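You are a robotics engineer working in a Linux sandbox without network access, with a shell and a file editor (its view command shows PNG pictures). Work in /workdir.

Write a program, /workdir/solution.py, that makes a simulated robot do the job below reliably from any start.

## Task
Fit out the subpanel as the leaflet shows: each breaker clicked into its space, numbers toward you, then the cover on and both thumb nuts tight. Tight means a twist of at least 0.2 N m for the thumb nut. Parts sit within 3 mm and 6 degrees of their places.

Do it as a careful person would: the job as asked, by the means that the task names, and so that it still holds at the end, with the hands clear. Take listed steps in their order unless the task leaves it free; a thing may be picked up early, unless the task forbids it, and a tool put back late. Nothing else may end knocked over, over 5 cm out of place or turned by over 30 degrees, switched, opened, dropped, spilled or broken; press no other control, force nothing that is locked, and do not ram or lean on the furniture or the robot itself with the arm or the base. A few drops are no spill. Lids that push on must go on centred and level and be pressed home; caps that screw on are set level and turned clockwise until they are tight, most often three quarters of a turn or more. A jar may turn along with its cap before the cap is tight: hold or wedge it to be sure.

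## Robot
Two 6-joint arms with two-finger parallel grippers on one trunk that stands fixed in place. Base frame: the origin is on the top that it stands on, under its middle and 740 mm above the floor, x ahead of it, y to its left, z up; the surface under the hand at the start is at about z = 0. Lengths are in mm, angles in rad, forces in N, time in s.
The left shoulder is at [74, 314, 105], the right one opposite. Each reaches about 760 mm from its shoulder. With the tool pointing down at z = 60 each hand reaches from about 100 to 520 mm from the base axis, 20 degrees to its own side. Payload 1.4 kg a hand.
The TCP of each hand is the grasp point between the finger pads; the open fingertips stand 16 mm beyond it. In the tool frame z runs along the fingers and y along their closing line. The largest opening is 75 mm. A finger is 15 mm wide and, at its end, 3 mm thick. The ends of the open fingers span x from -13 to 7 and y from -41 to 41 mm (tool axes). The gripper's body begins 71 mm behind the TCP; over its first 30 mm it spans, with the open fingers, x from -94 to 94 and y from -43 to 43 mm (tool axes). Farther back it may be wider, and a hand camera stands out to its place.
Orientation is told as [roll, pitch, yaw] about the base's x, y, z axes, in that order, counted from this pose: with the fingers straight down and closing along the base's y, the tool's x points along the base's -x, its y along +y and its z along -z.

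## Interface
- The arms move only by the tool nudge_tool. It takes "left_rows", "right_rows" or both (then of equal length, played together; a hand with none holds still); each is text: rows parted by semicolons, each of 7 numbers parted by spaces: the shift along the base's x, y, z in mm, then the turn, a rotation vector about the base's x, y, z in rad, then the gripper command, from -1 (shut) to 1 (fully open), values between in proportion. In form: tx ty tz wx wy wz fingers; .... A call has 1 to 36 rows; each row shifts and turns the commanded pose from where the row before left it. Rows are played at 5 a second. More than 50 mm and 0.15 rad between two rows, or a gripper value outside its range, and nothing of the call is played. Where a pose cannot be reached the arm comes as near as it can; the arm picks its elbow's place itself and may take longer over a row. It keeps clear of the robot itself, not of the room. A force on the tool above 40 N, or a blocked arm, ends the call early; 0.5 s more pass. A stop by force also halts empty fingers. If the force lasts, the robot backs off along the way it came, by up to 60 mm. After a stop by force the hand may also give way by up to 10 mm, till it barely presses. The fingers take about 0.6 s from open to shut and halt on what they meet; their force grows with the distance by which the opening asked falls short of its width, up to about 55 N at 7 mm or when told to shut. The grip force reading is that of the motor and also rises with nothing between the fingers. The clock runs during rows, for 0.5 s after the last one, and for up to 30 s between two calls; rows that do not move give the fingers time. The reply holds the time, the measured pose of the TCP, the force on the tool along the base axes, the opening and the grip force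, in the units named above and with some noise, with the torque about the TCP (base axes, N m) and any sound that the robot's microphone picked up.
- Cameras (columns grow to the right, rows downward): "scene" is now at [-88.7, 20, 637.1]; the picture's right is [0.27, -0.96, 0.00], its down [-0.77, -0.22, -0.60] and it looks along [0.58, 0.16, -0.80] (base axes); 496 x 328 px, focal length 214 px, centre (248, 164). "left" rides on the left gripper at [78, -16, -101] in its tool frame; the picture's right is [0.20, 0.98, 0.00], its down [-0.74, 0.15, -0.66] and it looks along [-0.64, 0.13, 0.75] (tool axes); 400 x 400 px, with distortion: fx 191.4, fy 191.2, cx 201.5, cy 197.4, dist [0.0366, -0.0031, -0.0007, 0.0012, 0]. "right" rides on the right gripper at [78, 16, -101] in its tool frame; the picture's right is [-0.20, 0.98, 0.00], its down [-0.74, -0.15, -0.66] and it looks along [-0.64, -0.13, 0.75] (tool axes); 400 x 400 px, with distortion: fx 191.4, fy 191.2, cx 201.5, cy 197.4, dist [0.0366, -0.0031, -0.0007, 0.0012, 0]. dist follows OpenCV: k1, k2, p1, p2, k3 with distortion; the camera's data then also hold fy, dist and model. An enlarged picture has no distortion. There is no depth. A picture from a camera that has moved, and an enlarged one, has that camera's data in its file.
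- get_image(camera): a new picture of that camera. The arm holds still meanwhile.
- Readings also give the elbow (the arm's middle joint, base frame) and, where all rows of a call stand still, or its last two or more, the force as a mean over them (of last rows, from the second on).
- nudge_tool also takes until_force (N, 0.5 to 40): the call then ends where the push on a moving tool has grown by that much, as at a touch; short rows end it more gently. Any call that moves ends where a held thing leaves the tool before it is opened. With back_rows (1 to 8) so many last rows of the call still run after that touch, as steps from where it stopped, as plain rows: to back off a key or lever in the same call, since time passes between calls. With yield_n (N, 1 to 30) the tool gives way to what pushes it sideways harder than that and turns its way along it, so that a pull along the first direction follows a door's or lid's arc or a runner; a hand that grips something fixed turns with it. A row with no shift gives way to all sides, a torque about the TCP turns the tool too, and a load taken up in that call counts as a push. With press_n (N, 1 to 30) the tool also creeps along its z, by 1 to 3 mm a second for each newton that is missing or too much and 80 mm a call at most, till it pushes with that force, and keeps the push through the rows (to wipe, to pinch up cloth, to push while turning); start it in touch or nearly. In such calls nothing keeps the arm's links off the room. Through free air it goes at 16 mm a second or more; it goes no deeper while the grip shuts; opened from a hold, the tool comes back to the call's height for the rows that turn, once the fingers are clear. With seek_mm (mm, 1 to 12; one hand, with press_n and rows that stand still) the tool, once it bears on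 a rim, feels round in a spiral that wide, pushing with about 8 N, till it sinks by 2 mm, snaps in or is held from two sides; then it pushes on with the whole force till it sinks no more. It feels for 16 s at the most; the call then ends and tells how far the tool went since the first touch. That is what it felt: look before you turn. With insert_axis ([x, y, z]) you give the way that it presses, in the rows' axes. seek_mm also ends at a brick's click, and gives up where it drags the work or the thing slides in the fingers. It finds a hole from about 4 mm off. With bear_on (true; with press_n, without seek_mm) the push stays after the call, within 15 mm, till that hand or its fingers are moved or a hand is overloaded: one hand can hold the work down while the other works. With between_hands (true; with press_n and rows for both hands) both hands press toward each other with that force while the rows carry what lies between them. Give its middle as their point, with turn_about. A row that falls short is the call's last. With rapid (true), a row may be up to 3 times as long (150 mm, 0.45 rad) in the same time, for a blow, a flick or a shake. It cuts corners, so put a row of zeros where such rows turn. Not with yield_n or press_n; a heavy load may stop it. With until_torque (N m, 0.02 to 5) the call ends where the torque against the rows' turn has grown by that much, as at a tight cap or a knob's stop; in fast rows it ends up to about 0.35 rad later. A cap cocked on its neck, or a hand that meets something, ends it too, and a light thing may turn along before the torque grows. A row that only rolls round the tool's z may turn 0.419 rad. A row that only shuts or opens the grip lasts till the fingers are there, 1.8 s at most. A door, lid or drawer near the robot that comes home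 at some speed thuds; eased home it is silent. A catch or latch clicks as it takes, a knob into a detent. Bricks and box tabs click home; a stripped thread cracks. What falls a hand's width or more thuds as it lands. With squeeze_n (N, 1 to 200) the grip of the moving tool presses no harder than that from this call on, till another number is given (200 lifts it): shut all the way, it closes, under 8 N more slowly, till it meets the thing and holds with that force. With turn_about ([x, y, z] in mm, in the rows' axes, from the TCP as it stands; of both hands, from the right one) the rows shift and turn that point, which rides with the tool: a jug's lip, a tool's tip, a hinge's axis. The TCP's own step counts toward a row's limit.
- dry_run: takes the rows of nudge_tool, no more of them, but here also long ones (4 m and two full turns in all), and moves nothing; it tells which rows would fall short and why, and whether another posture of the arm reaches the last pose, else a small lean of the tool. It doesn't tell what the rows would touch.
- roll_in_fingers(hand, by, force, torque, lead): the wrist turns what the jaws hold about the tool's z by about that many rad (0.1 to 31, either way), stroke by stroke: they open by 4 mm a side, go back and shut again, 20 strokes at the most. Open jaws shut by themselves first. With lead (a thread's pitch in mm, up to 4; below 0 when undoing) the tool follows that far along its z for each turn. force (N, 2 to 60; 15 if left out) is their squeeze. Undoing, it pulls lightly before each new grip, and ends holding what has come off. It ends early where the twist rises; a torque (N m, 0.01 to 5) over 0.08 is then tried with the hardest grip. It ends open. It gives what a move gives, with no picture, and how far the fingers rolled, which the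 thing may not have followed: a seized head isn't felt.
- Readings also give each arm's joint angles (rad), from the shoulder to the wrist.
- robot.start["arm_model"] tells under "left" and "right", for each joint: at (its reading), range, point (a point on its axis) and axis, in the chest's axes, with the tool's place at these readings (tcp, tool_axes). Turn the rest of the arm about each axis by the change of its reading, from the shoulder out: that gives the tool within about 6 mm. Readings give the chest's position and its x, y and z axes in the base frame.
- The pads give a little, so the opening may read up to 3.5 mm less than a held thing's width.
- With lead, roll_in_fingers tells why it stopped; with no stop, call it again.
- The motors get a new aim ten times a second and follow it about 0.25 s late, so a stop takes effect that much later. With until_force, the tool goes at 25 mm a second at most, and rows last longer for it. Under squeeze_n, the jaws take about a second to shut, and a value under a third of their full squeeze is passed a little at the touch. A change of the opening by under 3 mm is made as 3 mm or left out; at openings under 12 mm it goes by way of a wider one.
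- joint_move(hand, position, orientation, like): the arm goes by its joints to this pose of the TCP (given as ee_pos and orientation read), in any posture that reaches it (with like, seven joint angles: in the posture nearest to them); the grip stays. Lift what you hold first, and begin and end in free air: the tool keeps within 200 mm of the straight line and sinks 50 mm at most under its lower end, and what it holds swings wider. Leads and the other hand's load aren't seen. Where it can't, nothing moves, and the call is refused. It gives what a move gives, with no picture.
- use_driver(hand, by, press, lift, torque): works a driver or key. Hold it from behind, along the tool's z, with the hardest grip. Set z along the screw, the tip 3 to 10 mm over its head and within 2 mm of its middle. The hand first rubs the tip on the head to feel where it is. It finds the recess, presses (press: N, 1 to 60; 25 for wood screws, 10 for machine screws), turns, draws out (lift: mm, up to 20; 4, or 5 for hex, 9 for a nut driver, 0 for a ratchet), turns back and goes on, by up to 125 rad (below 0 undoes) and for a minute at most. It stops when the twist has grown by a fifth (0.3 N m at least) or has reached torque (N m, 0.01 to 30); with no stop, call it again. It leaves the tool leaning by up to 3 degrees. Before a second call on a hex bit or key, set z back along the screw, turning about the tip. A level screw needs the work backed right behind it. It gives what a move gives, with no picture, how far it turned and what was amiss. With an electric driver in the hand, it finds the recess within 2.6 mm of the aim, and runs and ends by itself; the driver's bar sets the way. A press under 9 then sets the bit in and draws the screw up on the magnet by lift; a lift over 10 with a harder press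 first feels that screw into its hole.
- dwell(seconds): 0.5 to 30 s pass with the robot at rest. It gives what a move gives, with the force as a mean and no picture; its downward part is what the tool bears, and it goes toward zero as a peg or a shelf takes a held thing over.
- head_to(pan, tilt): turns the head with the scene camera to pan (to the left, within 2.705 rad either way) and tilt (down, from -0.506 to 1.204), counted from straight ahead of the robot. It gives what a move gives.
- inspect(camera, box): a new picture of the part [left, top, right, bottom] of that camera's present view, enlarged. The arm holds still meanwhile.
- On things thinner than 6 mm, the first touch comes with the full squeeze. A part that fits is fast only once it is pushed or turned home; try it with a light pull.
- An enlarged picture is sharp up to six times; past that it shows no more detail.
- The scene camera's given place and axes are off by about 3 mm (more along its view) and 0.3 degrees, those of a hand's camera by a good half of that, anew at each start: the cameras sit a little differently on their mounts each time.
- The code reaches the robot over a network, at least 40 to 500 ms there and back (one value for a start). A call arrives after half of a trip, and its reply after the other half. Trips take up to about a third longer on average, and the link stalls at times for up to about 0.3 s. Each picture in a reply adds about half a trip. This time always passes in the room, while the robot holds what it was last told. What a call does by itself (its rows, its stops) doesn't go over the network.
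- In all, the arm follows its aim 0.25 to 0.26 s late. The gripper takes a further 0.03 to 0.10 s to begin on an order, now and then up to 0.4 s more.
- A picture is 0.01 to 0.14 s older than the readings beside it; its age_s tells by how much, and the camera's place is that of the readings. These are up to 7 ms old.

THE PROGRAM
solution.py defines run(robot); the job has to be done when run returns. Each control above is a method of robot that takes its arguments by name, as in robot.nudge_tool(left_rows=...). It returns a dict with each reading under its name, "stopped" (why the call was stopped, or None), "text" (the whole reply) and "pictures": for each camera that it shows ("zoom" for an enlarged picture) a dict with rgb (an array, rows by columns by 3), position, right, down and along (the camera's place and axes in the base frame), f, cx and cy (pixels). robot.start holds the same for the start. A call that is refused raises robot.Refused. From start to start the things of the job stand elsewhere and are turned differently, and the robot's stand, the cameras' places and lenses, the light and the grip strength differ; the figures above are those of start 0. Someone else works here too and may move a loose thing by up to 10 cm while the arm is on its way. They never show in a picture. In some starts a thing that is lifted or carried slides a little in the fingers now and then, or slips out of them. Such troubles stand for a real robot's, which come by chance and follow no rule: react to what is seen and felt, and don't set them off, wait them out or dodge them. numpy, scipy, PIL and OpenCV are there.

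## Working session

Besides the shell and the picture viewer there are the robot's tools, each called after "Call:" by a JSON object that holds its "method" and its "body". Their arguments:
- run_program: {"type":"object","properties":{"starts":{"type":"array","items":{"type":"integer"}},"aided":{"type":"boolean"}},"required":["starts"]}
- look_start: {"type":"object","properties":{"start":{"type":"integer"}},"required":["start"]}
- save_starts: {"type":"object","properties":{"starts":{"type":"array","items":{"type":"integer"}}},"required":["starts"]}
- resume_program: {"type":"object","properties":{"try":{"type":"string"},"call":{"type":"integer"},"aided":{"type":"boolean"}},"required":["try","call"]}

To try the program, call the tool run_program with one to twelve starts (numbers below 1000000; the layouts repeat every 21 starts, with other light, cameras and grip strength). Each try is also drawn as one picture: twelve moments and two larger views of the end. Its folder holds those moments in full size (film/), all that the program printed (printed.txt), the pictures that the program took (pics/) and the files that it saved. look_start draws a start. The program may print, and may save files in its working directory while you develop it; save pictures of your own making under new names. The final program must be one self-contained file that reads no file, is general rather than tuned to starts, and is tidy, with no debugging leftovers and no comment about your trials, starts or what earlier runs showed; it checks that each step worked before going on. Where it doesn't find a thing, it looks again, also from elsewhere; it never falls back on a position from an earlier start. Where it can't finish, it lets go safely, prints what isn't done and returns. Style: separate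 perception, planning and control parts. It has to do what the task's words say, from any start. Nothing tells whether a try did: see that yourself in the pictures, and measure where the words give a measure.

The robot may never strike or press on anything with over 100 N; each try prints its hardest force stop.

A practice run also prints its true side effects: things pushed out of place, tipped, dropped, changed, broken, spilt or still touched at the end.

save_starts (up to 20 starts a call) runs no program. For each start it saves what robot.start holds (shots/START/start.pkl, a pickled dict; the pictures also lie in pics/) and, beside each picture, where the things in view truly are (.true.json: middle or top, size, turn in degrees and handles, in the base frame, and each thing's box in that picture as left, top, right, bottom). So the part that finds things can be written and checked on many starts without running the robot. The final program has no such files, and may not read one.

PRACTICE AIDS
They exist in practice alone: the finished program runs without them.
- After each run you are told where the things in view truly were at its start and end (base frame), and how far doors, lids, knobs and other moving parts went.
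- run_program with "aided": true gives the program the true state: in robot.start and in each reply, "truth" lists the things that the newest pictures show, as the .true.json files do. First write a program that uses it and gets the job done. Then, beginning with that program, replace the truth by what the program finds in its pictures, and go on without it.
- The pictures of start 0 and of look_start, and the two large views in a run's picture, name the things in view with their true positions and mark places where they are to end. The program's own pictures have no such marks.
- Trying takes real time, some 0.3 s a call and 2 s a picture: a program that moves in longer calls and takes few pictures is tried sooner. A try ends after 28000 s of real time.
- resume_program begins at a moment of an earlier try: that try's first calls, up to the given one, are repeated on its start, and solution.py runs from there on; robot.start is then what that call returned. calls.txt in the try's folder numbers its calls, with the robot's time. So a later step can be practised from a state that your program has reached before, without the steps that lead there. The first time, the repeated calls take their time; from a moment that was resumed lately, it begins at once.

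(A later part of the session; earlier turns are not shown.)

```bash
cd /workdir; cat src/plan.py | sed -n 300,540p
```

```text
                yield from sorted(self.takes(kind, thing.T, loose, obstacles, rise=rise), key=awkwardness)

        def aimed_at(grip):
            return thing.aim is not None and grip.is_like(thing.aim, 0.22)

        kind, rise, robot, cramped = thing.kind, 35.0 if thing.propped else 15.0, self.obstacles(self.things), []
        yield from possible(aimed_at)
        for grip in possible(lambda grip: not aimed_at(grip)):
            while cramped and grip.cost > cramped[0].cost + 0.6:
                yield cramped.pop(0)
            if room(grip, robot) > 22:
                yield grip
            else:
                cramped.append(grip)
        yield from cramped

    def on_table(self, xy):
        """How far points lie inside the table's outline."""
        return -(xy @ self.table[:, :2].T + self.table[:, 2]).max(-1)

    def spots(self, thing, goal_yaw, rest):
        """Free poses on the table to which a thing could be moved, the handiest first."""
        xy, base, yaw = GRID[::7, ::7].reshape(-1, 2), self.arm.kin.base[:2], yaw_of(thing.T)
        xy = xy[(self.on_table(xy) > (110 if thing.kind == "cover" else 70)) & (np.linalg.norm(xy - base, axis=1) < 620)]
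        places = np.c_[xy, np.zeros(len(xy))]
        remote = np.linalg.norm(xy - thing.T[:2, 3], axis=1) + 2 * np.abs(np.linalg.norm(xy - base, axis=1) - 380)
        obstacles, balls, found = self.obstacles([thing]), load_balls(thing.kind), []
        for turn in yaw + np.r_[wrap(goal_yaw - yaw) * np.array([0, 0.5, 1]), -0.5, 0.5] if upright(thing.T) else TURNS:
            T = flat_pose(0, 0, turn) @ rest
            rooms = (obstacles.apart(apply(T, balls[:, :3]) + places[:, None]) - balls[:, 3]).min(1)
            costs = remote + 60 * abs(wrap(goal_yaw - turn)) * upright(rest) - 4 * np.minimum(rooms, 55)
            found += [(cost, pose(None, place) @ T) for cost, place, room in zip(costs, places, rooms) if room > 20]
        return [T for _, T in sorted(found, key=lambda spot: spot[0])]

    def spot_for(self, thing, holds, grips, goal_yaw, suits=lambda T: True):
        """One of the holds (grip, tool pose on the thing) and a spot to put the thing: upright, where one of the
        grips can follow, or else so that it can be stood up from there."""
        obstacles, kind = self.obstacles([thing]), thing.kind
        for rest in RESTS[kind][:1 if upright(thing.T) else None]:
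            level_holds = [(grip, held) for grip, held in holds if abs((rest @ held)[2, 1]) < 0.2 and (rest @ held)[2, 2] < -0.25][:6]
            following = grips if upright(rest) else [
                grip for grip in LOOSE_GRIPS[kind] if grip.T[2, 2] < -0.45 and (rest @ grip.T)[2, 2] < -0.6
                and abs((rest @ grip.T)[2, 1]) < 0.1 and self.own_room(kind, rest, grip) > 1][:12]
            for T in self.spots(thing, goal_yaw, rest)[:700] if level_holds and following else ():
                grip = next((g for g, held in level_holds if self.allows(T @ held, g.opening, obstacles, room=8)), None)
                if grip and suits(T) and next(self.takes(kind, T, following, obstacles, 14), None):
                    return grip, T
        return None

    def goal_grips(self, thing, goal):
        """The grips with which a thing can be set at its goal."""
        obstacles = self.obstacles([thing])
        goals = [goal @ flat_pose(0, 0, turn) for turn in (TURNS if thing.kind == "nut" else [0])]
        return [grip for grip in GRIPS[thing.kind]
                if grip.steady and any(self.allows(T @ grip.T, grip.opening, obstacles, 25, 3) for T in goals)]

    def stroke(self, nut, seat, held, gap):
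        """The longest clockwise turn that the tool can give a nut round its seat: the nut's poses along it."""
        obstacles, runs = self.obstacles([nut]), [[]]
        poses = [seat @ flat_pose(0, 0, turn) for turn in np.arange(0, 2 * np.pi, 0.1)]
        for T, (q, margin) in sorted(((T, self.arm.solve(T @ held)) for T in poses), key=lambda step: self.arm.roll(step[1][0])):
            if margin > 0.04 and abs(q[5]) < 1.8 and self.clearance(q, gap, obstacles, tips=False)[0] > 5:
                runs[-1].append(T)
            else:
                runs.append([])
        return max(runs, key=len)

    def staging(self, thing, goal_grips, goal_yaw, suits=lambda T: True):
        """A grip and a spot that bring a thing a step nearer to being taken with one of the goal grips."""
        grips = list(islice(self.picks(thing, self.obstacles([thing])), 6 if upright(thing.T) else 60))
        following = goal_grips if upright(thing.T) else GRIPS[thing.kind][:60]
        return self.spot_for(thing, [(grip, grip.held) for grip in grips], following, goal_yaw, suits)

    def next_move(self, thing, goal):
        """What to take next, with which grip, and where to put it down on the way (None: carry it to its goal)."""
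        grips = self.goal_grips(thing, goal)
        direct = grips and upright(thing.T) and next(self.picks(thing, self.obstacles([thing]), grips), None)
        if direct:
            return thing, direct, None
        staged = self.staging(thing, grips, yaw_of(goal))
        if staged:
            return thing, *staged
        for grip in islice(self.picks(thing, self.obstacles(self.loose())), 3):
            tool = thing.T @ grip.T
            move = self.making_room(thing, [tool, self.above(tool, 55)], grip.opening, yaw_of(goal))
            if move:
                return move
        return None

    def loose(self):
        return [thing for thing in self.things if thing.kind in GRIPS and not thing.fitted]

    def making_room(self, thing, tools, gap, goal_yaw):
        """A move that takes one of a thing's loose neighbours well out of the way of these tool poses."""
        path = [self.arm.solve(T)[0] for T in tools]

        def room(kind, T):
            return self.clearance(path, gap, Obstacles([(HULLS[kind], T)]), table=False).min()

        for other in sorted(self.loose(), key=lambda other: room(other.kind, other.T)):
            if other is not thing and room(other.kind, other.T) < 8:
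                steady = [grip for grip in GRIPS[other.kind] if grip.steady]
                staged = self.staging(other, steady, goal_yaw, lambda T: room(other.kind, T) > 30)
                if staged:
                    return other, *staged
        return None

    def fingertip_poses(self, point):
        """Tool poses, steepest first, that put the shut fingers' tip on a point."""
        out = point - self.arm.kin.base
        for lean in np.arange(0.1, 1.15, 0.1):
            for roll in (0, 0.8, -0.8, 1.2, -1.2, 1.5, -1.5, 1.8, -1.8):
                R = rot(UP * np.arctan2(out[1], out[0])) @ rot([0, -lean, 0]) @ TOOL_DOWN @ rot(UP * roll)
                yield pose(R, point - R @ FINGERTIP[(FINGERTIP @ R[2]).argmin()])

    def way_left(self, obstacles):
        """For each point of the table, how far the cover's middle has to go from there round the obstacles to be handy."""
        xy = GRID[::4, ::4]
        free = (obstacles.apart(np.dstack([xy, np.full(xy.shape[:2], 2)])) > 85) & (self.on_table(xy) > 70)
        left = np.where(free & (np.linalg.norm(xy - self.arm.kin.base[:2], axis=2) < 450), 0, 1e4)
        steps = 4 * CELL * np.hypot(*np.mgrid[-2:3, -2:3])
        for _ in range(40):
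            left = np.minimum(left, grey_erosion(left, structure=-steps) + np.where(free, 0, 150))
        return RegularGridInterpolator((xy[:, 0, 0], xy[0, :, 1]), left, bounds_error=False, fill_value=1e4)

    def drag_for(self, cover):
        """A tool pose with its fingertips in the cover's slot, and the shift that best draws the cover within reach."""
        obstacles, base = self.obstacles([cover]), self.arm.kin.base
        own, balls = Obstacles([(SOLIDS["cover"], cover.T)]), hand_balls(0, self.arm.camera[:3, 3])
        least = balls[:, 3] + np.where(balls[:, 2] < -50, 8, -4)
        rim = np.array([(x, y, 2) for x, y, _, _ in load_balls("cover") if abs(x) > 134 or abs(y) > 94])
        at_first = obstacles.apart(apply(cover.T, rim)).min()
        wrists = np.array([apply(Grip(turn, 0.3, 4.0, 53).T, self.arm.kin.wrist) for turn in (0, np.pi)])
        way_left, options = self.way_left(obstacles), []
        for x in (-70, -50, -25, 0, 25, 50, 70):
            tools = [T for y in (0, -9, 9) for T in self.fingertip_poses(apply(cover.T, [x, y, 3.5]))
                     if (own.apart(apply(T, balls[:, :3])) > least).all() and self.allows(T, 0, obstacles, room=10)]
            tools = sorted(tools, key=lambda T: T[2, 2])[:8]
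            for angle in np.arange(36) * np.pi / 18 if tools else ():
                way = np.array([np.cos(angle), np.sin(angle), 0])
                paths = np.array([dragged(cover.T, (x + slide, 0, 0), way, 220) for slide in np.sign(x) * np.array([5, 25])])
                room = obstacles.apart(rim @ paths[..., :3, :3].swapaxes(-1, -2) + paths[..., None, :3, 3]).min((0, 2))
                fine = (room >= np.minimum(16, at_first - 1 + np.arange(len(room)))) & (self.on_table(paths[0, :, :2, 3]) > 80)
                for n in range(4, len(room) if fine.all() else fine.argmin(), 2):
                    far = np.linalg.norm((apply(paths[0, n], wrists) - base)[:, :2], axis=1).min()
                    far = 0.5 * max(far, 400) + way_left(paths[0, n, :2, 3])[0]
                    options.append((far - 0.7 * min(room[n], 60) + 0.5 * n + 150 * tools[0][2, 2], tools, way * (10 * n + 10)))
        for _, tools, shift in sorted(options, key=lambda option: option[0]):
            for T in tools:
                if all(self.allows(pose(None, shift * s) @ T, 0, obstacles, room=10) for s in (1, 0.75, 0.5, 0.25)):
                    return T, shift
        return None

    def fences(self, thing, side, hook):
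        """Tool poses, the farthest first, that lay the fingers' straight edge beside a thing, turned toward it by hook."""
        middle = apply(thing.T, MIDDLES[thing.kind]) * [1, 1, 0]
        out = middle - self.arm.kin.base
        heading = rot(UP * (np.arctan2(out[1], out[0]) + side * hook))
        rim = (footprint(thing.kind, thing.T) - middle) @ heading
        for past in np.arange(rim[:, 0].max() + 12, 8, -3):
            for lean, low in ((1.15, 6), (1.25, 10), (1.33, 13), (1.36, 18))[:1 if thing.kind == "nut" else None]:
                R = heading @ rot([0, -lean, 0]) @ TOOL_DOWN @ rot(UP * side * np.pi / 2)
                tip = middle + heading @ [past, side * ((side * rim[:, 1]).min() - 12), low + FENCE_GAP / 2 + 4]
                yield pose(R, tip - R @ FENCE)

    def sweep_for(self, thing, ignore=()):
        """The tool poses that best sweep a far thing nearer, and its pose after that. None: nothing is gained."""
        obstacles, kind, base, best = self.obstacles([thing, *ignore]), thing.kind, self.arm.kin.base, (0.0, None)
        if thing.propped or np.linalg.norm(thing.T[:3, 3] - base) < 520:
            return None
        rim = apply(inv(thing.T), footprint(kind, thing.T)[::3] + 2 * UP)
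        for side, hook in product((-1, 1), np.arange(-0.3, 0.7, 0.1)):
            tool = next((T for T in self.fences(thing, side, hook) if self.allows(T, FENCE_GAP, obstacles)), None)
            for inward, bend in product((-0.1, 0.05, 0.2, 0.35), (0.0015, 0.003, 0.005)) if tool is not None else ():
                tools = sweeping(tool, side, inward, bend)
                path, margins = zip(*(self.arm.solve(T) for T in tools))
                fine = (np.array(margins) > 0.03) & (self.clearance(path, FENCE_GAP, obstacles, tips=False) > 5)
                tools = tools[:np.argmin([*fine, False])]
                paths = [swept(kind, thing.T, tools, *odds) for odds in SWEEP_ODDS] if len(tools) else [[thing.T]]
                paths = np.array([path[:min(map(len, paths))] for path in paths])
                points = rim @ paths[..., :3, :3].swapaxes(-1, -2) + paths[..., None, :3, 3]
                room = np.minimum(obstacles.apart(points), self.on_table(points[..., :2]) - 10).min((0, 2))
                radii = np.linalg.norm(points - base, axis=3)
                far = (radii.mean(2) + radii.min(2)).max(0) / 2
                fine = (np.minimum.accumulate(room) > min(15, room[0] - 1)) & (far < far[0] - 5)
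                worth = fine * (far[0] - far.clip(470)) * (1 + room.clip(0, 60) / 60)
                if worth.max() > best[0]:
                    best = worth.max(), (tools[:worth.argmax() + 1], paths[0, worth.argmax()])
        return best[1]

    def room_to_sweep(self, thing, goal):
        """A move that takes a loose neighbour out of the way, if the thing could then be swept nearer."""
        plan = self.sweep_for(thing, [other for other in self.loose() if other.kind != "cover"])
        return plan and self.making_room(thing, [self.above(plan[0][0], 55), *plan[0][::4]], FENCE_GAP, yaw_of(goal))

    def route(self, start, goal, gap, load=None, ignore=()):
        """Link angles to pass through from start to goal: a roomy way, unless a tight one is much shorter."""
        obstacles = self.obstacles(ignore)
        tight = self.way(start, goal, gap, load, obstacles, 10.0)
        if tight is None or length([start, *tight]) < 150:
            return tight
        roomy = self.way(start, goal, gap, load, obstacles, 22.0)
        return roomy if roomy and length([start, *roomy]) < length([start, *tight]) + 250 else tight

    def way(self, start, goal, gap, load, obstacles, room):
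        """Link angles to pass through from start to goal, keeping room round the arm. None: no way found."""
        ends, limits = np.array([start, goal]), self.arm.kin.limits
        at_ends = self.clearance(ends, gap, obstacles, load)

        def free(a, b):
            path = np.linspace(a, b, int(length([a, b]) / 14) + 2)
            away = np.linalg.norm((path[:, None] - ends) * LEVERS, axis=2)
            needed = np.minimum(room, (at_ends - 1 + 0.12 * away).min(1))
            return (self.clearance(path, gap, obstacles, load) >= needed).all()

        def lifted(q):
            T = self.arm.pose(q)
            inward = unit((self.arm.kin.base - T[:3, 3]) * [1, 1, 0])
            found = [self.reach(pose(None, UP * up + inward * back) @ T)
                     for back in (0, 70, 140) for up in (40, 90, 150, 220)]
            return [q] + [v for v in found if v is not None and free(q, v)]

        if free(start, goal):
            return [goal]
        firsts, lasts = lifted(start), lifted(goal)
        for a, b in sorted(((a, b) for a in firsts for b in lasts), key=lambda v: length([start, *v, goal])):
            if free(a, b):
                return [v for v in (a, b) if v is not start and v is not goal] + [goal]
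        random, ways = np.random.default_rng(0), []
        for width in np.linspace(0.3, 1.3, 180):
            aside = random.normal([0, -0.3, 0, 0, 0, 0], [0.15, 0.4, 0.4, 0.4, 0.3, 0.3])
            via = np.clip(start + (goal - start) * random.uniform() + width * aside, limits[:, 0] + 0.1, limits[:, 1] - 0.1)
            if self.arm.solve(self.arm.pose(via))[1] > 0.05:
                a = next((v for v in firsts if free(v, via)), None)
                b = None if a is None else next((v for v in lasts if free(via, v)), None)
                if b is not None:
                    ways.append([v for v in (a, via, b) if v is not start and v is not goal] + [goal])
            if len(ways) > 3:
                break
        return min(ways, key=lambda way: length([start] + way), default=None)
```

Call:
{"method": "run_program", "body": {"starts": [4,25,46,67], "aided": true}}

```text
start 4: the program ran to its end; ended at 452 s after 236 calls; force stops 0; side effects: sub breaker is still touched; picture: runs/036_start4/film.png
truly, at the start (base frame, mm): kitchen subpanel middle [415.0, 193.0, 45.0], turned -126.0 degrees; panel cover middle [820.0, 261.0, 11.0], turned -136.0 degrees; green double breaker middle [133.0, 127.0, 36.0], turned -170.0 degrees; red breaker middle [634.0, 339.0, 36.0], turned -143.0 degrees; blue breaker middle [110.0, 14.0, 36.0], turned -127.0 degrees; white breaker middle [530.0, 449.0, 36.0], turned -120.0 degrees; red breaker middle [231.0, 34.0, 36.0], turned -114.0 degrees; yellow breaker middle [792.0, 513.0, 36.0], turned -132.0 degrees; blue breaker middle [648.0, 431.0, 36.0], turned -124.0 degrees; thumb nut middle [279.0, -18.0, 8.0], turned -144.0 degrees; thumb nut middle [189.0, -22.0, 8.0], turned -141.0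 degrees; subpanel leaflet middle [594.0, -65.0, 133.0], turned -155.0 degrees
truly, at the end (base frame, mm): kitchen subpanel middle [415.0, 193.0, 45.0], turned -126.0 degrees; panel cover middle [820.0, 261.0, 11.0], turned -136.0 degrees; green double breaker middle [133.0, 127.0, 36.0], turned -170.0 degrees; red breaker middle [414.0, 463.0, 36.0], turned -129.0 degrees; blue breaker middle [110.0, 14.0, 36.0], turned -127.0 degrees; white breaker middle [472.0, 521.0, 36.0], turned -127.0 degrees; red breaker middle [231.0, 34.0, 36.0], turned -114.0 degrees; yellow breaker middle [336.0, 524.0, 72.0], turned -36.0 degrees; blue breaker middle [308.0, 360.0, 36.0], turned -127.0 degrees; thumb nut middle [279.0, -18.0, 8.0], turned -144.0 degrees; thumb nut middle [189.0, -22.0, 8.0], turned -141.0 degrees
Done

start 25: the program ran to its end; ended at 400 s after 248 calls; force stops 0; side effects: sub breaker is still touched; picture: runs/036_start25/film.png
truly, at the start (base frame, mm): kitchen subpanel middle [415.0, 193.0, 45.0], turned -126.0 degrees; panel cover middle [820.0, 261.0, 11.0], turned -136.0 degrees; green double breaker middle [133.0, 127.0, 36.0], turned -170.0 degrees; red breaker middle [634.0, 339.0, 36.0], turned -143.0 degrees; blue breaker middle [110.0, 14.0, 36.0], turned -127.0 degrees; white breaker middle [530.0, 449.0, 36.0], turned -120.0 degrees; red breaker middle [231.0, 34.0, 36.0], turned -114.0 degrees; yellow breaker middle [792.0, 513.0, 36.0], turned -132.0 degrees; blue breaker middle [648.0, 431.0, 36.0], turned -124.0 degrees; thumb nut middle [279.0, -18.0, 8.0], turned -144.0 degrees; thumb nut middle [189.0, -22.0, 8.0], turned -141.0 degrees; subpanel leaflet middle [594.0, -65.0, 133.0],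 turned -155.0 degrees
truly, at the end (base frame, mm): kitchen subpanel middle [415.0, 193.0, 45.0], turned -126.0 degrees; panel cover middle [820.0, 261.0, 11.0], turned -136.0 degrees; green double breaker middle [133.0, 127.0, 36.0], turned -170.0 degrees; red breaker middle [364.0, 450.0, 36.0], turned -129.0 degrees; blue breaker middle [110.0, 14.0, 36.0], turned -127.0 degrees; white breaker middle [363.0, 530.0, 36.0], turned -126.0 degrees; red breaker middle [231.0, 34.0, 36.0], turned -114.0 degrees; yellow breaker middle [529.0, 475.0, 75.0], turned -129.0 degrees; blue breaker middle [505.0, 365.0, 36.0], turned -129.0 degrees; thumb nut middle [279.0, -18.0, 8.0], turned -144.0 degrees; thumb nut middle [189.0, -22.0, 8.0], turned -141.0 degrees
Done

start 46: the program ran to its end; ended at 427 s after 242 calls; force stops 0; side effects: sub breaker is still touched; picture: runs/036_start46/film.png
truly, at the start (base frame, mm): kitchen subpanel middle [415.0, 193.0, 45.0], turned -126.0 degrees; panel cover middle [820.0, 261.0, 11.0], turned -136.0 degrees; green double breaker middle [133.0, 127.0, 36.0], turned -170.0 degrees; red breaker middle [634.0, 339.0, 36.0], turned -143.0 degrees; blue breaker middle [110.0, 14.0, 36.0], turned -127.0 degrees; white breaker middle [530.0, 449.0, 36.0], turned -120.0 degrees; red breaker middle [231.0, 34.0, 36.0], turned -114.0 degrees; yellow breaker middle [792.0, 513.0, 36.0], turned -132.0 degrees; blue breaker middle [648.0, 431.0, 36.0], turned -124.0 degrees; thumb nut middle [279.0, -18.0, 8.0], turned -144.0 degrees; thumb nut middle [189.0, -22.0, 8.0], turned -141.0 degrees; subpanel leaflet middle [594.0, -65.0, 133.0], turned -155.0 degrees
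truly, at the end (base frame, mm): kitchen subpanel middle [415.0, 193.0, 45.0], turned -126.0 degrees; panel cover middle [820.0, 261.0, 11.0], turned -136.0 degrees; green double breaker middle [133.0, 127.0, 36.0], turned -170.0 degrees; red breaker middle [478.0, 530.0, 36.0], turned -126.0 degrees; blue breaker middle [110.0, 14.0, 36.0], turned -127.0 degrees; white breaker middle [503.0, 362.0, 36.0], turned -126.0 degrees; red breaker middle [231.0, 34.0, 36.0], turned -114.0 degrees; yellow breaker middle [425.0, 448.0, 71.0], turned -58.0 degrees; blue breaker middle [341.0, 536.0, 36.0], turned -127.0 degrees; thumb nut middle [279.0, -18.0, 8.0], turned -144.0 degrees; thumb nut middle [189.0, -22.0, 8.0], turned -141.0 degrees
Done

start 67: the program ran to its end; ended at 964 s after 552 calls; force stops 0; side effects: none; picture: runs/036_start67/film.png
truly, at the start (base frame, mm): kitchen subpanel middle [415.0, 193.0, 45.0], turned -126.0 degrees; panel cover middle [820.0, 261.0, 11.0], turned -136.0 degrees; green double breaker middle [133.0, 127.0, 36.0], turned -170.0 degrees; red breaker middle [634.0, 339.0, 36.0], turned -143.0 degrees; blue breaker middle [110.0, 14.0, 36.0], turned -127.0 degrees; white breaker middle [530.0, 449.0, 36.0], turned -120.0 degrees; red breaker middle [231.0, 34.0, 36.0], turned -114.0 degrees; yellow breaker middle [792.0, 513.0, 36.0], turned -132.0 degrees; blue breaker middle [648.0, 431.0, 36.0], turned -124.0 degrees; thumb nut middle [279.0, -18.0, 8.0], turned -144.0 degrees; thumb nut middle [189.0, -22.0, 8.0], turned -141.0 degrees; subpanel leaflet middle [594.0, -65.0, 133.0], turned -155.0 degrees
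truly, at the end (base frame, mm): kitchen subpanel middle [415.0, 193.0, 45.0], turned -126.0 degrees; panel cover middle [886.0, 318.0, 11.0], turned -135.0 degrees; green double breaker middle [133.0, 127.0, 36.0], turned -170.0 degrees; red breaker middle [423.0, 479.0, 36.0], turned -127.0 degrees; blue breaker middle [110.0, 14.0, 36.0], turned -127.0 degrees; white breaker middle [279.0, 475.0, 36.0], turned -126.0 degrees; red breaker middle [231.0, 34.0, 36.0], turned -114.0 degrees; yellow breaker middle [793.0, 311.0, 15.0], turned 31.0 degrees; thumb nut middle [279.0, -18.0, 8.0], turned -144.0 degrees; thumb nut middle [189.0, -22.0, 8.0], turned -141.0 degrees; subpanel leaflet middle [594.0, -65.0, 133.0], turned -155.0 degrees
Not done
```

```bash
cd /workdir; cat show.sh; for s in 4 25 46 67; do echo "#### $s"; grep -E "^(===|move|sweep|  laid|    at|  swept|Trouble|lifted|gap)" runs/036_start$s/log.txt | cut -c1-230 | head -90; done
```

```text
#!/bin/bash
# show.sh rundir [from-line]
tail -n +${2:-1} runs/$1/log.txt | grep "^===\|DROP\|TRUE\|fallen\|Trouble\|^move\|^drag\|hooked\|dragged\|Traceback\|gone\|Error\|REPLY.*stop\|REPLY.*reach" | cut -c1-${W:-200} | uniq
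#### 4
=== yellow  t=33
move blue A0.9 [332. 534.   0.] 
move white A0.3 [528. 394.   0.] !
move white A0.3 [528. 366.   0.] !
lifted 43.5 [-9.9 -1.7 -4.9] lag [  1.7  45.  -62.5  38.3  12.2  -4.6]
move blue A0.9 [304. 366.   0.] !
move blue A0.9 [304. 366.   0.] !
lifted 43.5 [-11.5  -0.6  -3.9] lag [  3.2  30.4 -37.   24.5  -8.4  -5.4]
sweep yellow [769.9 577.6  38.1] [ 92.9  28.4 -23.8] [751.1 502.7  38.1] [0.  0.  1.2] 0.03
  laid [0.2 0.1 6.9] [-7.2 -2.   1.9]
    at 0 [787.1 574.8  39.2] 17.0 [([792.0, 513.0, 36.0], -132.0, 0)] [790.8 523.5] -133.0
    at 25 [783.7 553.2  28.9] 11.0 [([795.0, 504.0, 36.0], -126.0, 0)] [792.6 515.4] -128.0
    at 50 [777.7 527.2  27.9] 3.0 [([800.0, 488.0, 36.0], -110.0, 0)] [795.6 500.3] -112.0
    at 75 [768.7 504.9  26.9] -4.0 [([800.0, 478.0, 36.0], -93.0, 0)] [794.6 489.9] -93.0
  swept [ 0.   1.5 -4.5] [-1.6 -0.2 -1.2] [792.4 485.4   0. ]
sweep yellow [785.7 523.   42.4] [ 92.   33.2 -20.9] [786.1 459.1  42.4] [0. 0. 1.] 0.3
  laid [0.1 0.8 5.2] [-11.5  -5.    3.1]
    at 0 [802.7 521.5  42.6] 20.0 [([799.0, 473.0, 36.0], -82.0, 0)] [796.1 485.3] -83.0
    at 25 [804.8 497.4  43.3] 13.0 [([799.0, 471.0, 36.0], -77.0, 0)] [797.  482.6] -77.0
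    at 50 [804.5 474.6  45.8] 6.0 [([801.0, 449.0, 36.0], -83.0, 0)] [794.4 459. ] -85.0
  swept [0.6 2.1 4.8] [-11.9  -3.6   2.4] [791.4 442.9   0. ]
move red B0.9 [388. 506.   0.] 
move red B1.0 [416. 478.   0.] 
lifted 24.0 [-9.5 -4.  -3.9] lag [ -6.1  23.4 -37.3  25.2  -0.9  -5.4]
move white A0.2 [472. 534.   0.] 
move white A0.2 [472. 534.   0.] 
lifted 43.5 [-7.7 -1.6 -4. ] lag [ -6.8  31.2 -28.   18.   -7.8  -8.1]
sweep yellow [805.9 410.1  38.9] [ 94.9  -0.8 -31.5] [777.9 482.4  38.9] [0.  0.  3.9] 0.3
  laid [-0.  -0.5  3.6] [-7.2  0.2  2.7]
    at 0 [821.6 415.9  37.9] -1.0 [([802.0, 431.0, 36.0], -86.0, 0)] [800.6 443.8] 94.0
    at 25 [815.8 439.5  34.9] 6.0 [([801.0, 435.0, 36.0], -84.0, 1)] [797.5 451. ] 98.0
    at 50 [806.4 462.9  33. ] 14.0 [([791.0, 457.0, 36.0], -77.0, 0)] [786.8 472.3] 103.0
    at 75 [795.7 483.9  33.1] 20.0 [([782.0, 477.0, 36.0], -70.0, 1)] [773.9 491.6] 109.0
  swept [ 0.9 -2.6 -1.1] [-10.5  -1.9   2.3] [767.8 498.9   0. ]
sweep yellow [789.7 464.7  39.9] [ 93.6  25.8 -23.8] [669.8 632.   39.9] [0.  0.  3.1] 0.3
  laid [-0.9  0.4  5.4] [-12.4  -1.7   2.2]
    at 0 [802.6 476.   42. ] 16.0 [([777.0, 484.0, 36.0], -68.0, 0)] [774.9 497.2] 112.0
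    at 25 [794.6 498.   42.1] 19.0 [([775.0, 489.0, 36.0], -71.0, 0)] [772.5 503.4] 112.0
    at 50 [784.9 520.5  42.2] 23.0 [([766.0, 510.0, 36.0], -67.0, 0)] [761.8 524.6] 114.0
    at 75 [773.4 542.9  41.9] 28.0 [([755.0, 530.0, 36.0], -63.0, 0)] [751.2 543.6] 115.0
    at 100 [758.1 563.8  32.1] 32.0 [([740.0, 552.0, 36.0], -58.0, 0)] [735.3 563.1] 126.0
    at 125 [744.  582.   28.5] 36.0 [([727.0, 570.0, 36.0], -54.0, 0)] [720.2 581.8] 127.0
    at 150 [728.  601.6  27.9] 41.0 [([712.0, 587.0, 36.0], -50.0, 0)] [705.7 597.8] 128.0
    at 175 [710.1 619.4  29.2] 45.0 [([695.0, 604.0, 36.0], -46.0, 0)] [685.9 613.3] 138.0
    at 200 [691.2 635.   28.7] 49.0 [([676.0, 619.0, 36.0], -41.0, 0)] [667.1 628. ] 140.0
  swept [ 1.4 -1.4 -7.4] [ 9.9  3.5 -2.6] [651.4 637.6   0. ]
move yellow B1.1 [332. 534.   0.] 
move yellow B1.1 [332. 534.   0.] 
lifted 24.0 [-1.2 -0.5 -3.1] lag [  2.5 -45.5  -1.3  -4.    4.    4.4]
move yellow A0.2 None 
Trouble with yellow: no good grip on the yellow.
=== yellow  t=439
move yellow A0.2 None 
move yellow A0.2 None 
lifted 43.2 [ 0.6  1.3 -3.5] lag [ -6.8 -23.2 -18.2   7.4   8.5   3.3]
#### 25
=== yellow  t=28
move blue B0.9 [528. 366.   0.] !
move blue B0.9 [500. 366.   0.] !
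lifted 23.9 [-9.3 -6.7 -3.9] lag [ -6.2  41.5 -57.4  31.9  -8.8  -4.7]
sweep yellow [763.3 572.6  43.4] [ 93.6  28.2 -20.9] [742.2 493.7  43.4] [0.  0.  2.1] 0.03
  laid [-0.  -0.   5.8] [-9.1 -3.8  1. ]
    at 0 [780.2 570.6  45.2] 17.0 [([792.0, 513.0, 36.0], -132.0, 0)] [786.5 519.3] -132.0
    at 25 [777.2 547.4  31.9] 10.0 [([792.0, 512.0, 36.0], -131.0, 0)] [788.4 511.1] -127.0
    at 50 [770.7 522.4  32.2] 3.0 [([796.0, 496.0, 36.0], -116.0, 0)] [791.4 496.2] -110.0
    at 75 [762.  498.5  31.7] -4.0 [([798.0, 484.0, 36.0], -97.0, 0)] [790. 486.] -91.0
  swept [-0.2  1.2 -9. ] [10.3  5.6 -2.2] [786.3 479.2   0. ]
move red A0.7 [388. 506.   0.] !
move white A0.4 [360. 534.   0.] 
move white A0.4 [360. 534.   0.] 
lifted 43.2 [-9.2 -2.8 -3.9] lag [ -5.8  30.5 -31.5  20.4  -4.2   6.7]
sweep yellow [783. 517.  38.] [ 94.3  23.4 -23.8] [771.8 468.   38. ] [0.  0.  1.2] 0.03
  laid [-0.3 -0.1  4.9] [-11.3  -3.7   1.6]
    at 0 [800.  514.   41.4] 14.0 [([796.0, 478.0, 36.0], -85.0, 0)] [791.9 481.7] -84.0
    at 25 [795.5 491.1  28.6] 7.0 [([796.0, 477.0, 36.0], -84.0, 0)] [791.  476.5] -82.0
    at 50 [789.4 467.8  29.4] 0.0 [([797.0, 458.0, 36.0], -86.0, 0)] [785.  453.1] -78.0
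  swept [ 0.1  1.7 -5.9] [ 6.5  3.2 -2.3] [783.5 448.5   0. ]
sweep yellow [778.4 493.5  38.4] [ 94.9  20.5 -23.8] [769.1 453.5  38.4] [0.  0.  1.6] 0.3
  laid [0.  0.  5.1] [-12.1  -3.8   2. ]
    at 0 [795.2 490.6  39.9] 12.0 [([797.0, 452.0, 36.0], -88.0, 0)] [792.2 458.3] -88.0
    at 25 [790.2 465.1  28.6] 5.0 [([797.0, 452.0, 36.0], -87.0, 0)] [791.6 455.6] -82.0
  swept [ 0.5  3.2 -6.2] [10.9  4.1 -2.9] [786.8 435.3   0. ]
move red B1.0 [360. 450.   0.] 
move red B1.0 [360. 450.   0.] 
lifted 23.9 [-8.6 -3.9 -3.6] lag [  3.2  25.6 -20.5   8.5   7.8  -3. ]
sweep yellow [795.5 408.9  39.3] [ 94.5   8.4 -31.5] [773.9 459.4  39.3] [0.  0.  4.2] 0.3
  laid [-1.4 -0.3 -4.1] [-12.3  -1.9   1.6]
    at 0 [810.4 417.3  35.6] 5.0 [([797.0, 439.0, 36.0], -85.0, 0)] [793.9 440.1] -85.0
    at 25 [802.2 440.7  35.6] 12.0 [([797.0, 443.0, 36.0], -79.0, 0)] [788.8 450.9] -81.0
    at 50 [791.8 460.5  35.5] 19.0 [([790.0, 461.0, 36.0], -72.0, 1)] [776.5 471.5] -74.0
  swept [ 0.9 -2.5  1.3] [-8.9 -1.3  1.6] [770.9 479.4   0. ]
sweep yellow [779.4 509.3  37.9] [ 91.6  32.3 -23.8] [765.6 437.8  37.9] [0.  0.  1.1] 0.3
  laid [0.  0.  0.5] [-11.9  -4.7   2.6]
    at 0 [796.8 507.5  36.6] 19.0 [([785.0, 471.0, 36.0], -69.0, 0)] [779.9 475.4] -69.0
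    at 25 [794.1 483.9  28.5] 13.0 [([786.0, 469.0, 36.0], -73.0, 0)] [778.4 465.9] -74.0
    at 50 [789.1 460.9  28. ] 6.0 [([786.0, 451.0, 36.0], -84.0, 0)] [773.2 444.6] -84.0
    at 75 [781.3 436.9  26.8] -1.0 [([785.0, 429.0, 36.0], -88.0, 0)] [766.2 425.9] -88.0
  swept [-0.6  0.7 -4.2] [-3.  -0.9 -1.4] [762.8 418.7   0. ]
sweep yellow [800.  391.   38.2] [ 94.7   6.5 -31.5] [734.2 471.6  38.2] [0.  0.  3.1] 0.3
  laid [-0.9 -0.3  4.3] [-10.5  -0.4   1. ]
    at 0 [813.8 400.7  36.7] 4.0 [([784.0, 422.0, 36.0], -89.0, 0)] [780.5 422.6] -89.0
    at 25 [801.8 419.3  23.4] 10.0 [([783.0, 423.0, 36.0], -87.0, 0)] [776.2 429.5] -82.0
    at 50 [788.6 438.9  23. ] 18.0 [([777.0, 438.0, 36.0], -73.0, 0)] [765.4 444. ] -76.0
    at 75 [772.8 457.7  23.7] 25.0 [([764.0, 456.0, 36.0], -66.0, 0)] [750.  460.2] -69.0
    at 100 [754.4 473.5  22.6] 32.0 [([751.0, 473.0, 36.0], -59.0, 0)] [732.6 474.6] -62.0
  swept [ 0.2 -1.8 -8. ] [ 9.4  0.  -1.7] [719.  483.5   0. ]
move yellow B1.1 [528. 478.   0.] 
move yellow B1.1 [528. 478.   0.] 
lifted 23.9 [-2.8 -0.5 -4.1] lag [ -7.8 -28.  -18.8   9.6 -10.2  -8. ]
Trouble with yellow: no good grip on the yellow.
=== yellow  t=380
move yellow A0.4 None 
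move yellow A0.4 None 
lifted 43.5 [-9.  -3.1 -4.8] lag [ -7.   38.1 -48.5  27.5 -12.5  -4.6]
#### 46
=== yellow  t=27
move blue A0.9 [332. 534.   0.] 
move blue A0.9 [332. 534.   0.] 
lifted 43.5 [-11.2   0.   -4.4] lag [ -2.6  27.5 -31.6  15.2  -7.4  -6.9]
move white A0.3 [500. 366.   0.] 
move white A0.4 [500. 366.   0.] 
lifted 43.3 [-9.2 -2.2 -4.4] lag [  3.9  32.1 -42.7  29.4   5.1   5.7]
sweep yellow [763.8 569.4  42.4] [ 90.5  37.  -20.9] [750.3 488.9  42.4] [0.  0.  1.1] 0.3
  laid [-0.1  0.6  4.6] [-7.6 -4.2  1.7]
    at 0 [781.2 568.6  41.6] 22.0 [([792.0, 513.0, 36.0], -132.0, 0)] [786.3 515.5] -132.0
    at 25 [781.9 546.1  38.1] 16.0 [([795.0, 505.0, 36.0], -128.0, 0)] [788.7 507.3] -127.0
    at 50 [777.4 520.7  30.1] 8.0 [([801.0, 488.0, 36.0], -114.0, 0)] [793.1 491.3] -113.0
    at 75 [769.9 495.8  29.6] 1.0 [([804.0, 476.0, 36.0], -96.0, 0)] [794.2 479.9] -94.0
  swept [ 0.   0.9 -8.6] [ 6.4  4.2 -3. ] [791.8 473.5   0. ]
sweep yellow [785.2 509.   43.7] [ 92.5  31.8 -20.9] [778.4 459.4  43.7] [0.  0.  2.3] 0.3
  laid [-0.3  1.2  5.2] [-11.7  -3.2   2.5]
    at 0 [802.5 507.3  45.6] 19.0 [([803.0, 469.0, 36.0], -82.0, 0)] [797.6 473.2] -82.0
    at 25 [799.9 483.   34.6] 12.0 [([803.0, 466.0, 36.0], -77.0, 0)] [797.5 470.7] -77.0
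    at 50 [794.4 458.8  28.3] 5.0 [([806.0, 444.0, 36.0], -73.0, 2)] [793.4 445.7] -73.0
  swept [ -0.9   0.2 -11.5] [ 7.7  4.3 -2.1] [792.4 441.    0. ]
move red B-0.5 [472. 534.   0.] !
move red B-0.5 [472. 534.   0.] !
lifted 23.9 [8.6 2.2 0.9] lag [ -5.8 -10.6 -26.    9.9  -2.  -11.8]
sweep yellow [809.5 407.9  38.4] [ 94.9   0.  -31.5] [781.5 460.2  38.4] [0.  0.  3.3] 0.03
  laid [ 0.4 -0.   5.7] [-12.6  -0.2   2.4]
    at 0 [825.1 414.9  39. ] 0.0 [([806.0, 441.0, 36.0], -71.0, 0)] [799.8 450.2] 108.0
    at 25 [814.1 436.2  23.3] 7.0 [([806.0, 444.0, 36.0], -77.0, 0)] [799.3 452.5] 104.0
    at 50 [801.6 458.2  22.3] 14.0 [([800.0, 460.0, 36.0], -77.0, 0)] [788.8 469.2] 100.0
  swept [ 0.8 -0.8 -8.8] [ 3.3 -1.  -1.8] [779.6 480.7   0. ]
sweep yellow [785.2 508.4  44.7] [ 92.3  32.3 -20.9] [778.6 458.7  44.7] [0.  0.  3.4] 0.3
  laid [ 0.2 -0.   4.5] [-10.5  -4.7   2.2]
    at 0 [802.6 507.   46. ] 19.0 [([797.0, 473.0, 36.0], -73.0, 0)] [791.4 476.4] 107.0
    at 25 [800.3 483.1  36. ] 13.0 [([799.0, 463.0, 36.0], -77.0, 0)] [789.9 466.9] 105.0
    at 50 [795.2 458.3  28.8] 5.0 [([802.0, 442.0, 36.0], -81.0, 0)] [784.3 443.4] 101.0
  swept [ -0.4  -0.1 -12.8] [ 8.3  2.9 -3. ] [782.8 438.8   0. ]
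sweep yellow [797.9 414.1  37.1] [ 94.5   9.2 -31.5] [770.8 472.1  37.1] [0. 0. 2.] 0.3
  laid [-0.3 -0.1  0.2] [1.8 0.4 2.2]
    at 0 [812.2 422.5  32.4] 6.0 [([802.0, 437.0, 36.0], -82.0, 0)] [795.4 446.7] 98.0
    at 25 [804.2 445.4  37.3] 13.0 [([800.0, 446.0, 36.0], -79.0, 0)] [791.4 455.9] 100.0
    at 50 [793.2 466.9  36.5] 19.0 [([793.0, 468.0, 36.0], -74.0, 1)] [779.8 477.2] 102.0
  swept [ 2. -2.  7.] [-12.8  -1.7   1.8] [768.8 493.3   0. ]
sweep yellow [794.5 456.9  38.9] [ 94.7   6.2 -31.5] [707.8 607.5  38.9] [0.  0.  3.8] 0.3
  laid [ 0.1  0.5 -0.5] [ 7.2  2.2 -1.5]
    at 0 [809.7 465.1  34. ] 4.0 [([786.0, 486.0, 36.0], -73.0, 0)] [779.4 495.1] 106.0
    at 25 [802.1 488.8  32.5] 8.0 [([785.0, 490.0, 36.0], -82.0, 0)] [779.4 498.9] 100.0
    at 50 [794.2 511.9  33.1] 12.0 [([779.0, 512.0, 36.0], -78.0, 0)] [769.2 518.8] 102.0
    at 75 [783.1 533.1  25.4] 16.0 [([771.0, 534.0, 36.0], -74.0, 0)] [758.2 537.3] 103.0
    at 100 [770.3 554.6  24. ] 20.0 [([761.0, 553.0, 36.0], -70.0, 0)] [742.4 557.5] 114.0
    at 125 [757.8 575.4  24.1] 24.0 [([749.0, 574.0, 36.0], -66.0, 0)] [727.3 576. ] 115.0
    at 150 [742.3 595.5  24.1] 29.0 [([736.0, 593.0, 36.0], -62.0, 0)] [712.6 592. ] 116.0
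    at 175 [724.8 612.7  24.1] 33.0 [([722.0, 613.0, 36.0], -57.0, 0)] [695.4 607.5] 120.0
  swept [  0.8  -2.2 -10.4] [ 9.4  1.5 -2.7] [688.8 613.1   0. ]
move yellow B1.1 [416. 450.   0.] 
move yellow B1.1 [416. 450.   0.] 
lifted 23.9 [-11.8  -5.5  -2.8] lag [ 6.6 13.7 -0.4 -1.1  9.7  6. ]
move yellow A0.2 None 
move yellow A0.2 None 
Trouble with yellow: no good grip on the yellow.
=== yellow  t=415
move yellow A0.2 None 
move yellow A0.2 None 
lifted 43.3 [-0.8 -0.2 -3.8] lag [  7.  -21.3 -29.9  23.1  12.3   9.5]
#### 67
=== yellow  t=24
move blue B0.8 [528. 366.   0.] !
move blue B0.9 [528. 366.   0.] !
lifted 23.9 [-10.3  -4.7  -2.6] lag [ 1.3 15.9 -6.4  6.7  8.1 -9.3]
move white A0.3 [276. 478.   0.] !
move white A0.3 [276. 478.   0.] !
lifted 43.4 [-7.7 -3.1 -4.1] lag [ -3.8  30.1 -31.9  22.5   7.1  -8.5]
sweep yellow [765.  567.8  36.8] [ 93.2  27.4 -23.8] [743.3 489.1  36.8] [ 0.   0.  -0.1] 0.03
  laid [0.6 0.2 1.4] [1.3 1.  0.7]
    at 0 [781.8 565.1  30.3] 16.0 [([792.0, 513.0, 36.0], -132.0, 0)] [787.9 514.3] -133.0
    at 25 [780.5 543.7  29.9] 10.0 [([793.0, 509.0, 36.0], -130.0, 0)] [789.8 506. ] -127.0
    at 50 [774.5 519.2  28.9] 3.0 [([797.0, 493.0, 36.0], -115.0, 0)] [792.6 490.9] -111.0
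    at 75 [764.8 495.2  28.6] -4.0 [([798.0, 482.0, 36.0], -97.0, 0)] [791.3 480.7] -92.0
  swept [-0.1  1.6 -4. ] [ 8.1  5.1 -2.5] [787.5 473.9   0. ]
sweep yellow [782.  520.8  41.3] [ 88.5  41.6 -20.9] [776.8 452.8  41.3] [ 0.  0. -0.] 0.3
  laid [ 0.7 -0.1  4.5] [1.2 0.3 1. ]
    at 0 [799.6 522.2  42.7] 25.0 [([796.0, 476.0, 36.0], -82.0, 0)] [791.5 479. ] -82.0
    at 25 [799.6 496.4  30.3] 18.0 [([796.0, 476.0, 36.0], -82.0, 0)] [792.  476.8] -78.0
    at 50 [797.2 474.5  31. ] 12.0 [([796.0, 465.0, 36.0], -77.0, 0)] [789.8 457.2] -77.0
    at 75 [792.6 451.   30. ] 5.0 [([798.0, 444.0, 36.0], -82.0, 0)] [784.6 433.4] -77.0
  swept [-0.3  3.  -7.8] [ 8.6  3.9 -2.3] [784.6 433.4   0. ]
move red A0.8 [416. 478.   0.] 
move red A0.9 [416. 478.   0.] 
lifted 43.4 [-1.5  0.4 -4.6] lag [  5.4 -36.8 -11.3   5.4   4.    7.6]
move blue A0.3 [444. 562.   0.] 
move blue A0.3 [444. 562.   0.] 
lifted 43.4 [-10.2  -1.3  -5.7] lag [  1.8  25.  -27.2  19.7  -9.5  -6.6]
sweep yellow [786.2 478.8  43.9] [ 95.9  19.2 -20.9] [754.4 275.5  43.9] [0.  0.  2.6] 0.3
  laid [0.  0.5 5.6] [-13.2  -4.3   1.2]
    at 0 [803.1 475.   45.2] 11.0 [([798.0, 443.0, 36.0], -82.0, 0)] [793.7 446.8] 98.0
    at 25 [806.7 451.9  46.7] 8.0 [([799.0, 440.0, 36.0], -82.0, 0)] [794.9 439.4] 101.0
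    at 50 [808.5 428.9  47.8] 3.0 [([800.0, 417.0, 37.0], -81.0, 11)] [794.9 415.2] 97.0
    at 75 [808.6 402.   49.6] -1.0 [([813.0, 376.0, 16.0], -47.0, 87)] [793.2 391.1] 92.0
    at 100 [806.6 378.2  49.8] -5.0 [([812.0, 354.0, 15.0], -40.0, 90)] [789.7 367.2] 88.0
    at 125 [802.1 357.4  49.9] -9.0 [([811.0, 343.0, 15.0], -45.0, 90)] [784.4 343.7] 84.0
    at 150 [795.1 333.2  49.9] -13.0 [([809.0, 334.0, 15.0], -85.0, 90)] [777.4 320.7] 79.0
    at 175 [787.8 305.2  50.9] -18.0 [([807.0, 328.0, 15.0], -2.0, 90)] [768.7 298.3] 75.0
    at 200 [778.9 282.7  49.5] -22.0 [([801.0, 320.0, 15.0], 2.0, 90)] [756.1 275.1] 66.0
  swept [3.4 2.  8.6] [8.6 2.6 0.4] [748.5 260.2   0. ]
Trouble with yellow: the yellow isn't where it was swept to.
=== yellow  t=308
Trouble with yellow: the yellow is out of reach.
=== yellow  t=693
Trouble with yellow: the yellow is out of reach.
=== yellow  t=815
Trouble with yellow: the yellow is out of reach.
=== yellow  t=841
Trouble with yellow: the yellow is out of reach.
=== yellow  t=871
Trouble with yellow: the yellow is out of reach.
=== yellow  t=894
Trouble with yellow: the yellow is out of reach.
=== yellow  t=917
Trouble with yellow: the yellow is out of reach.
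=== yellow  t=940
Trouble with yellow: the yellow is out of reach.
```

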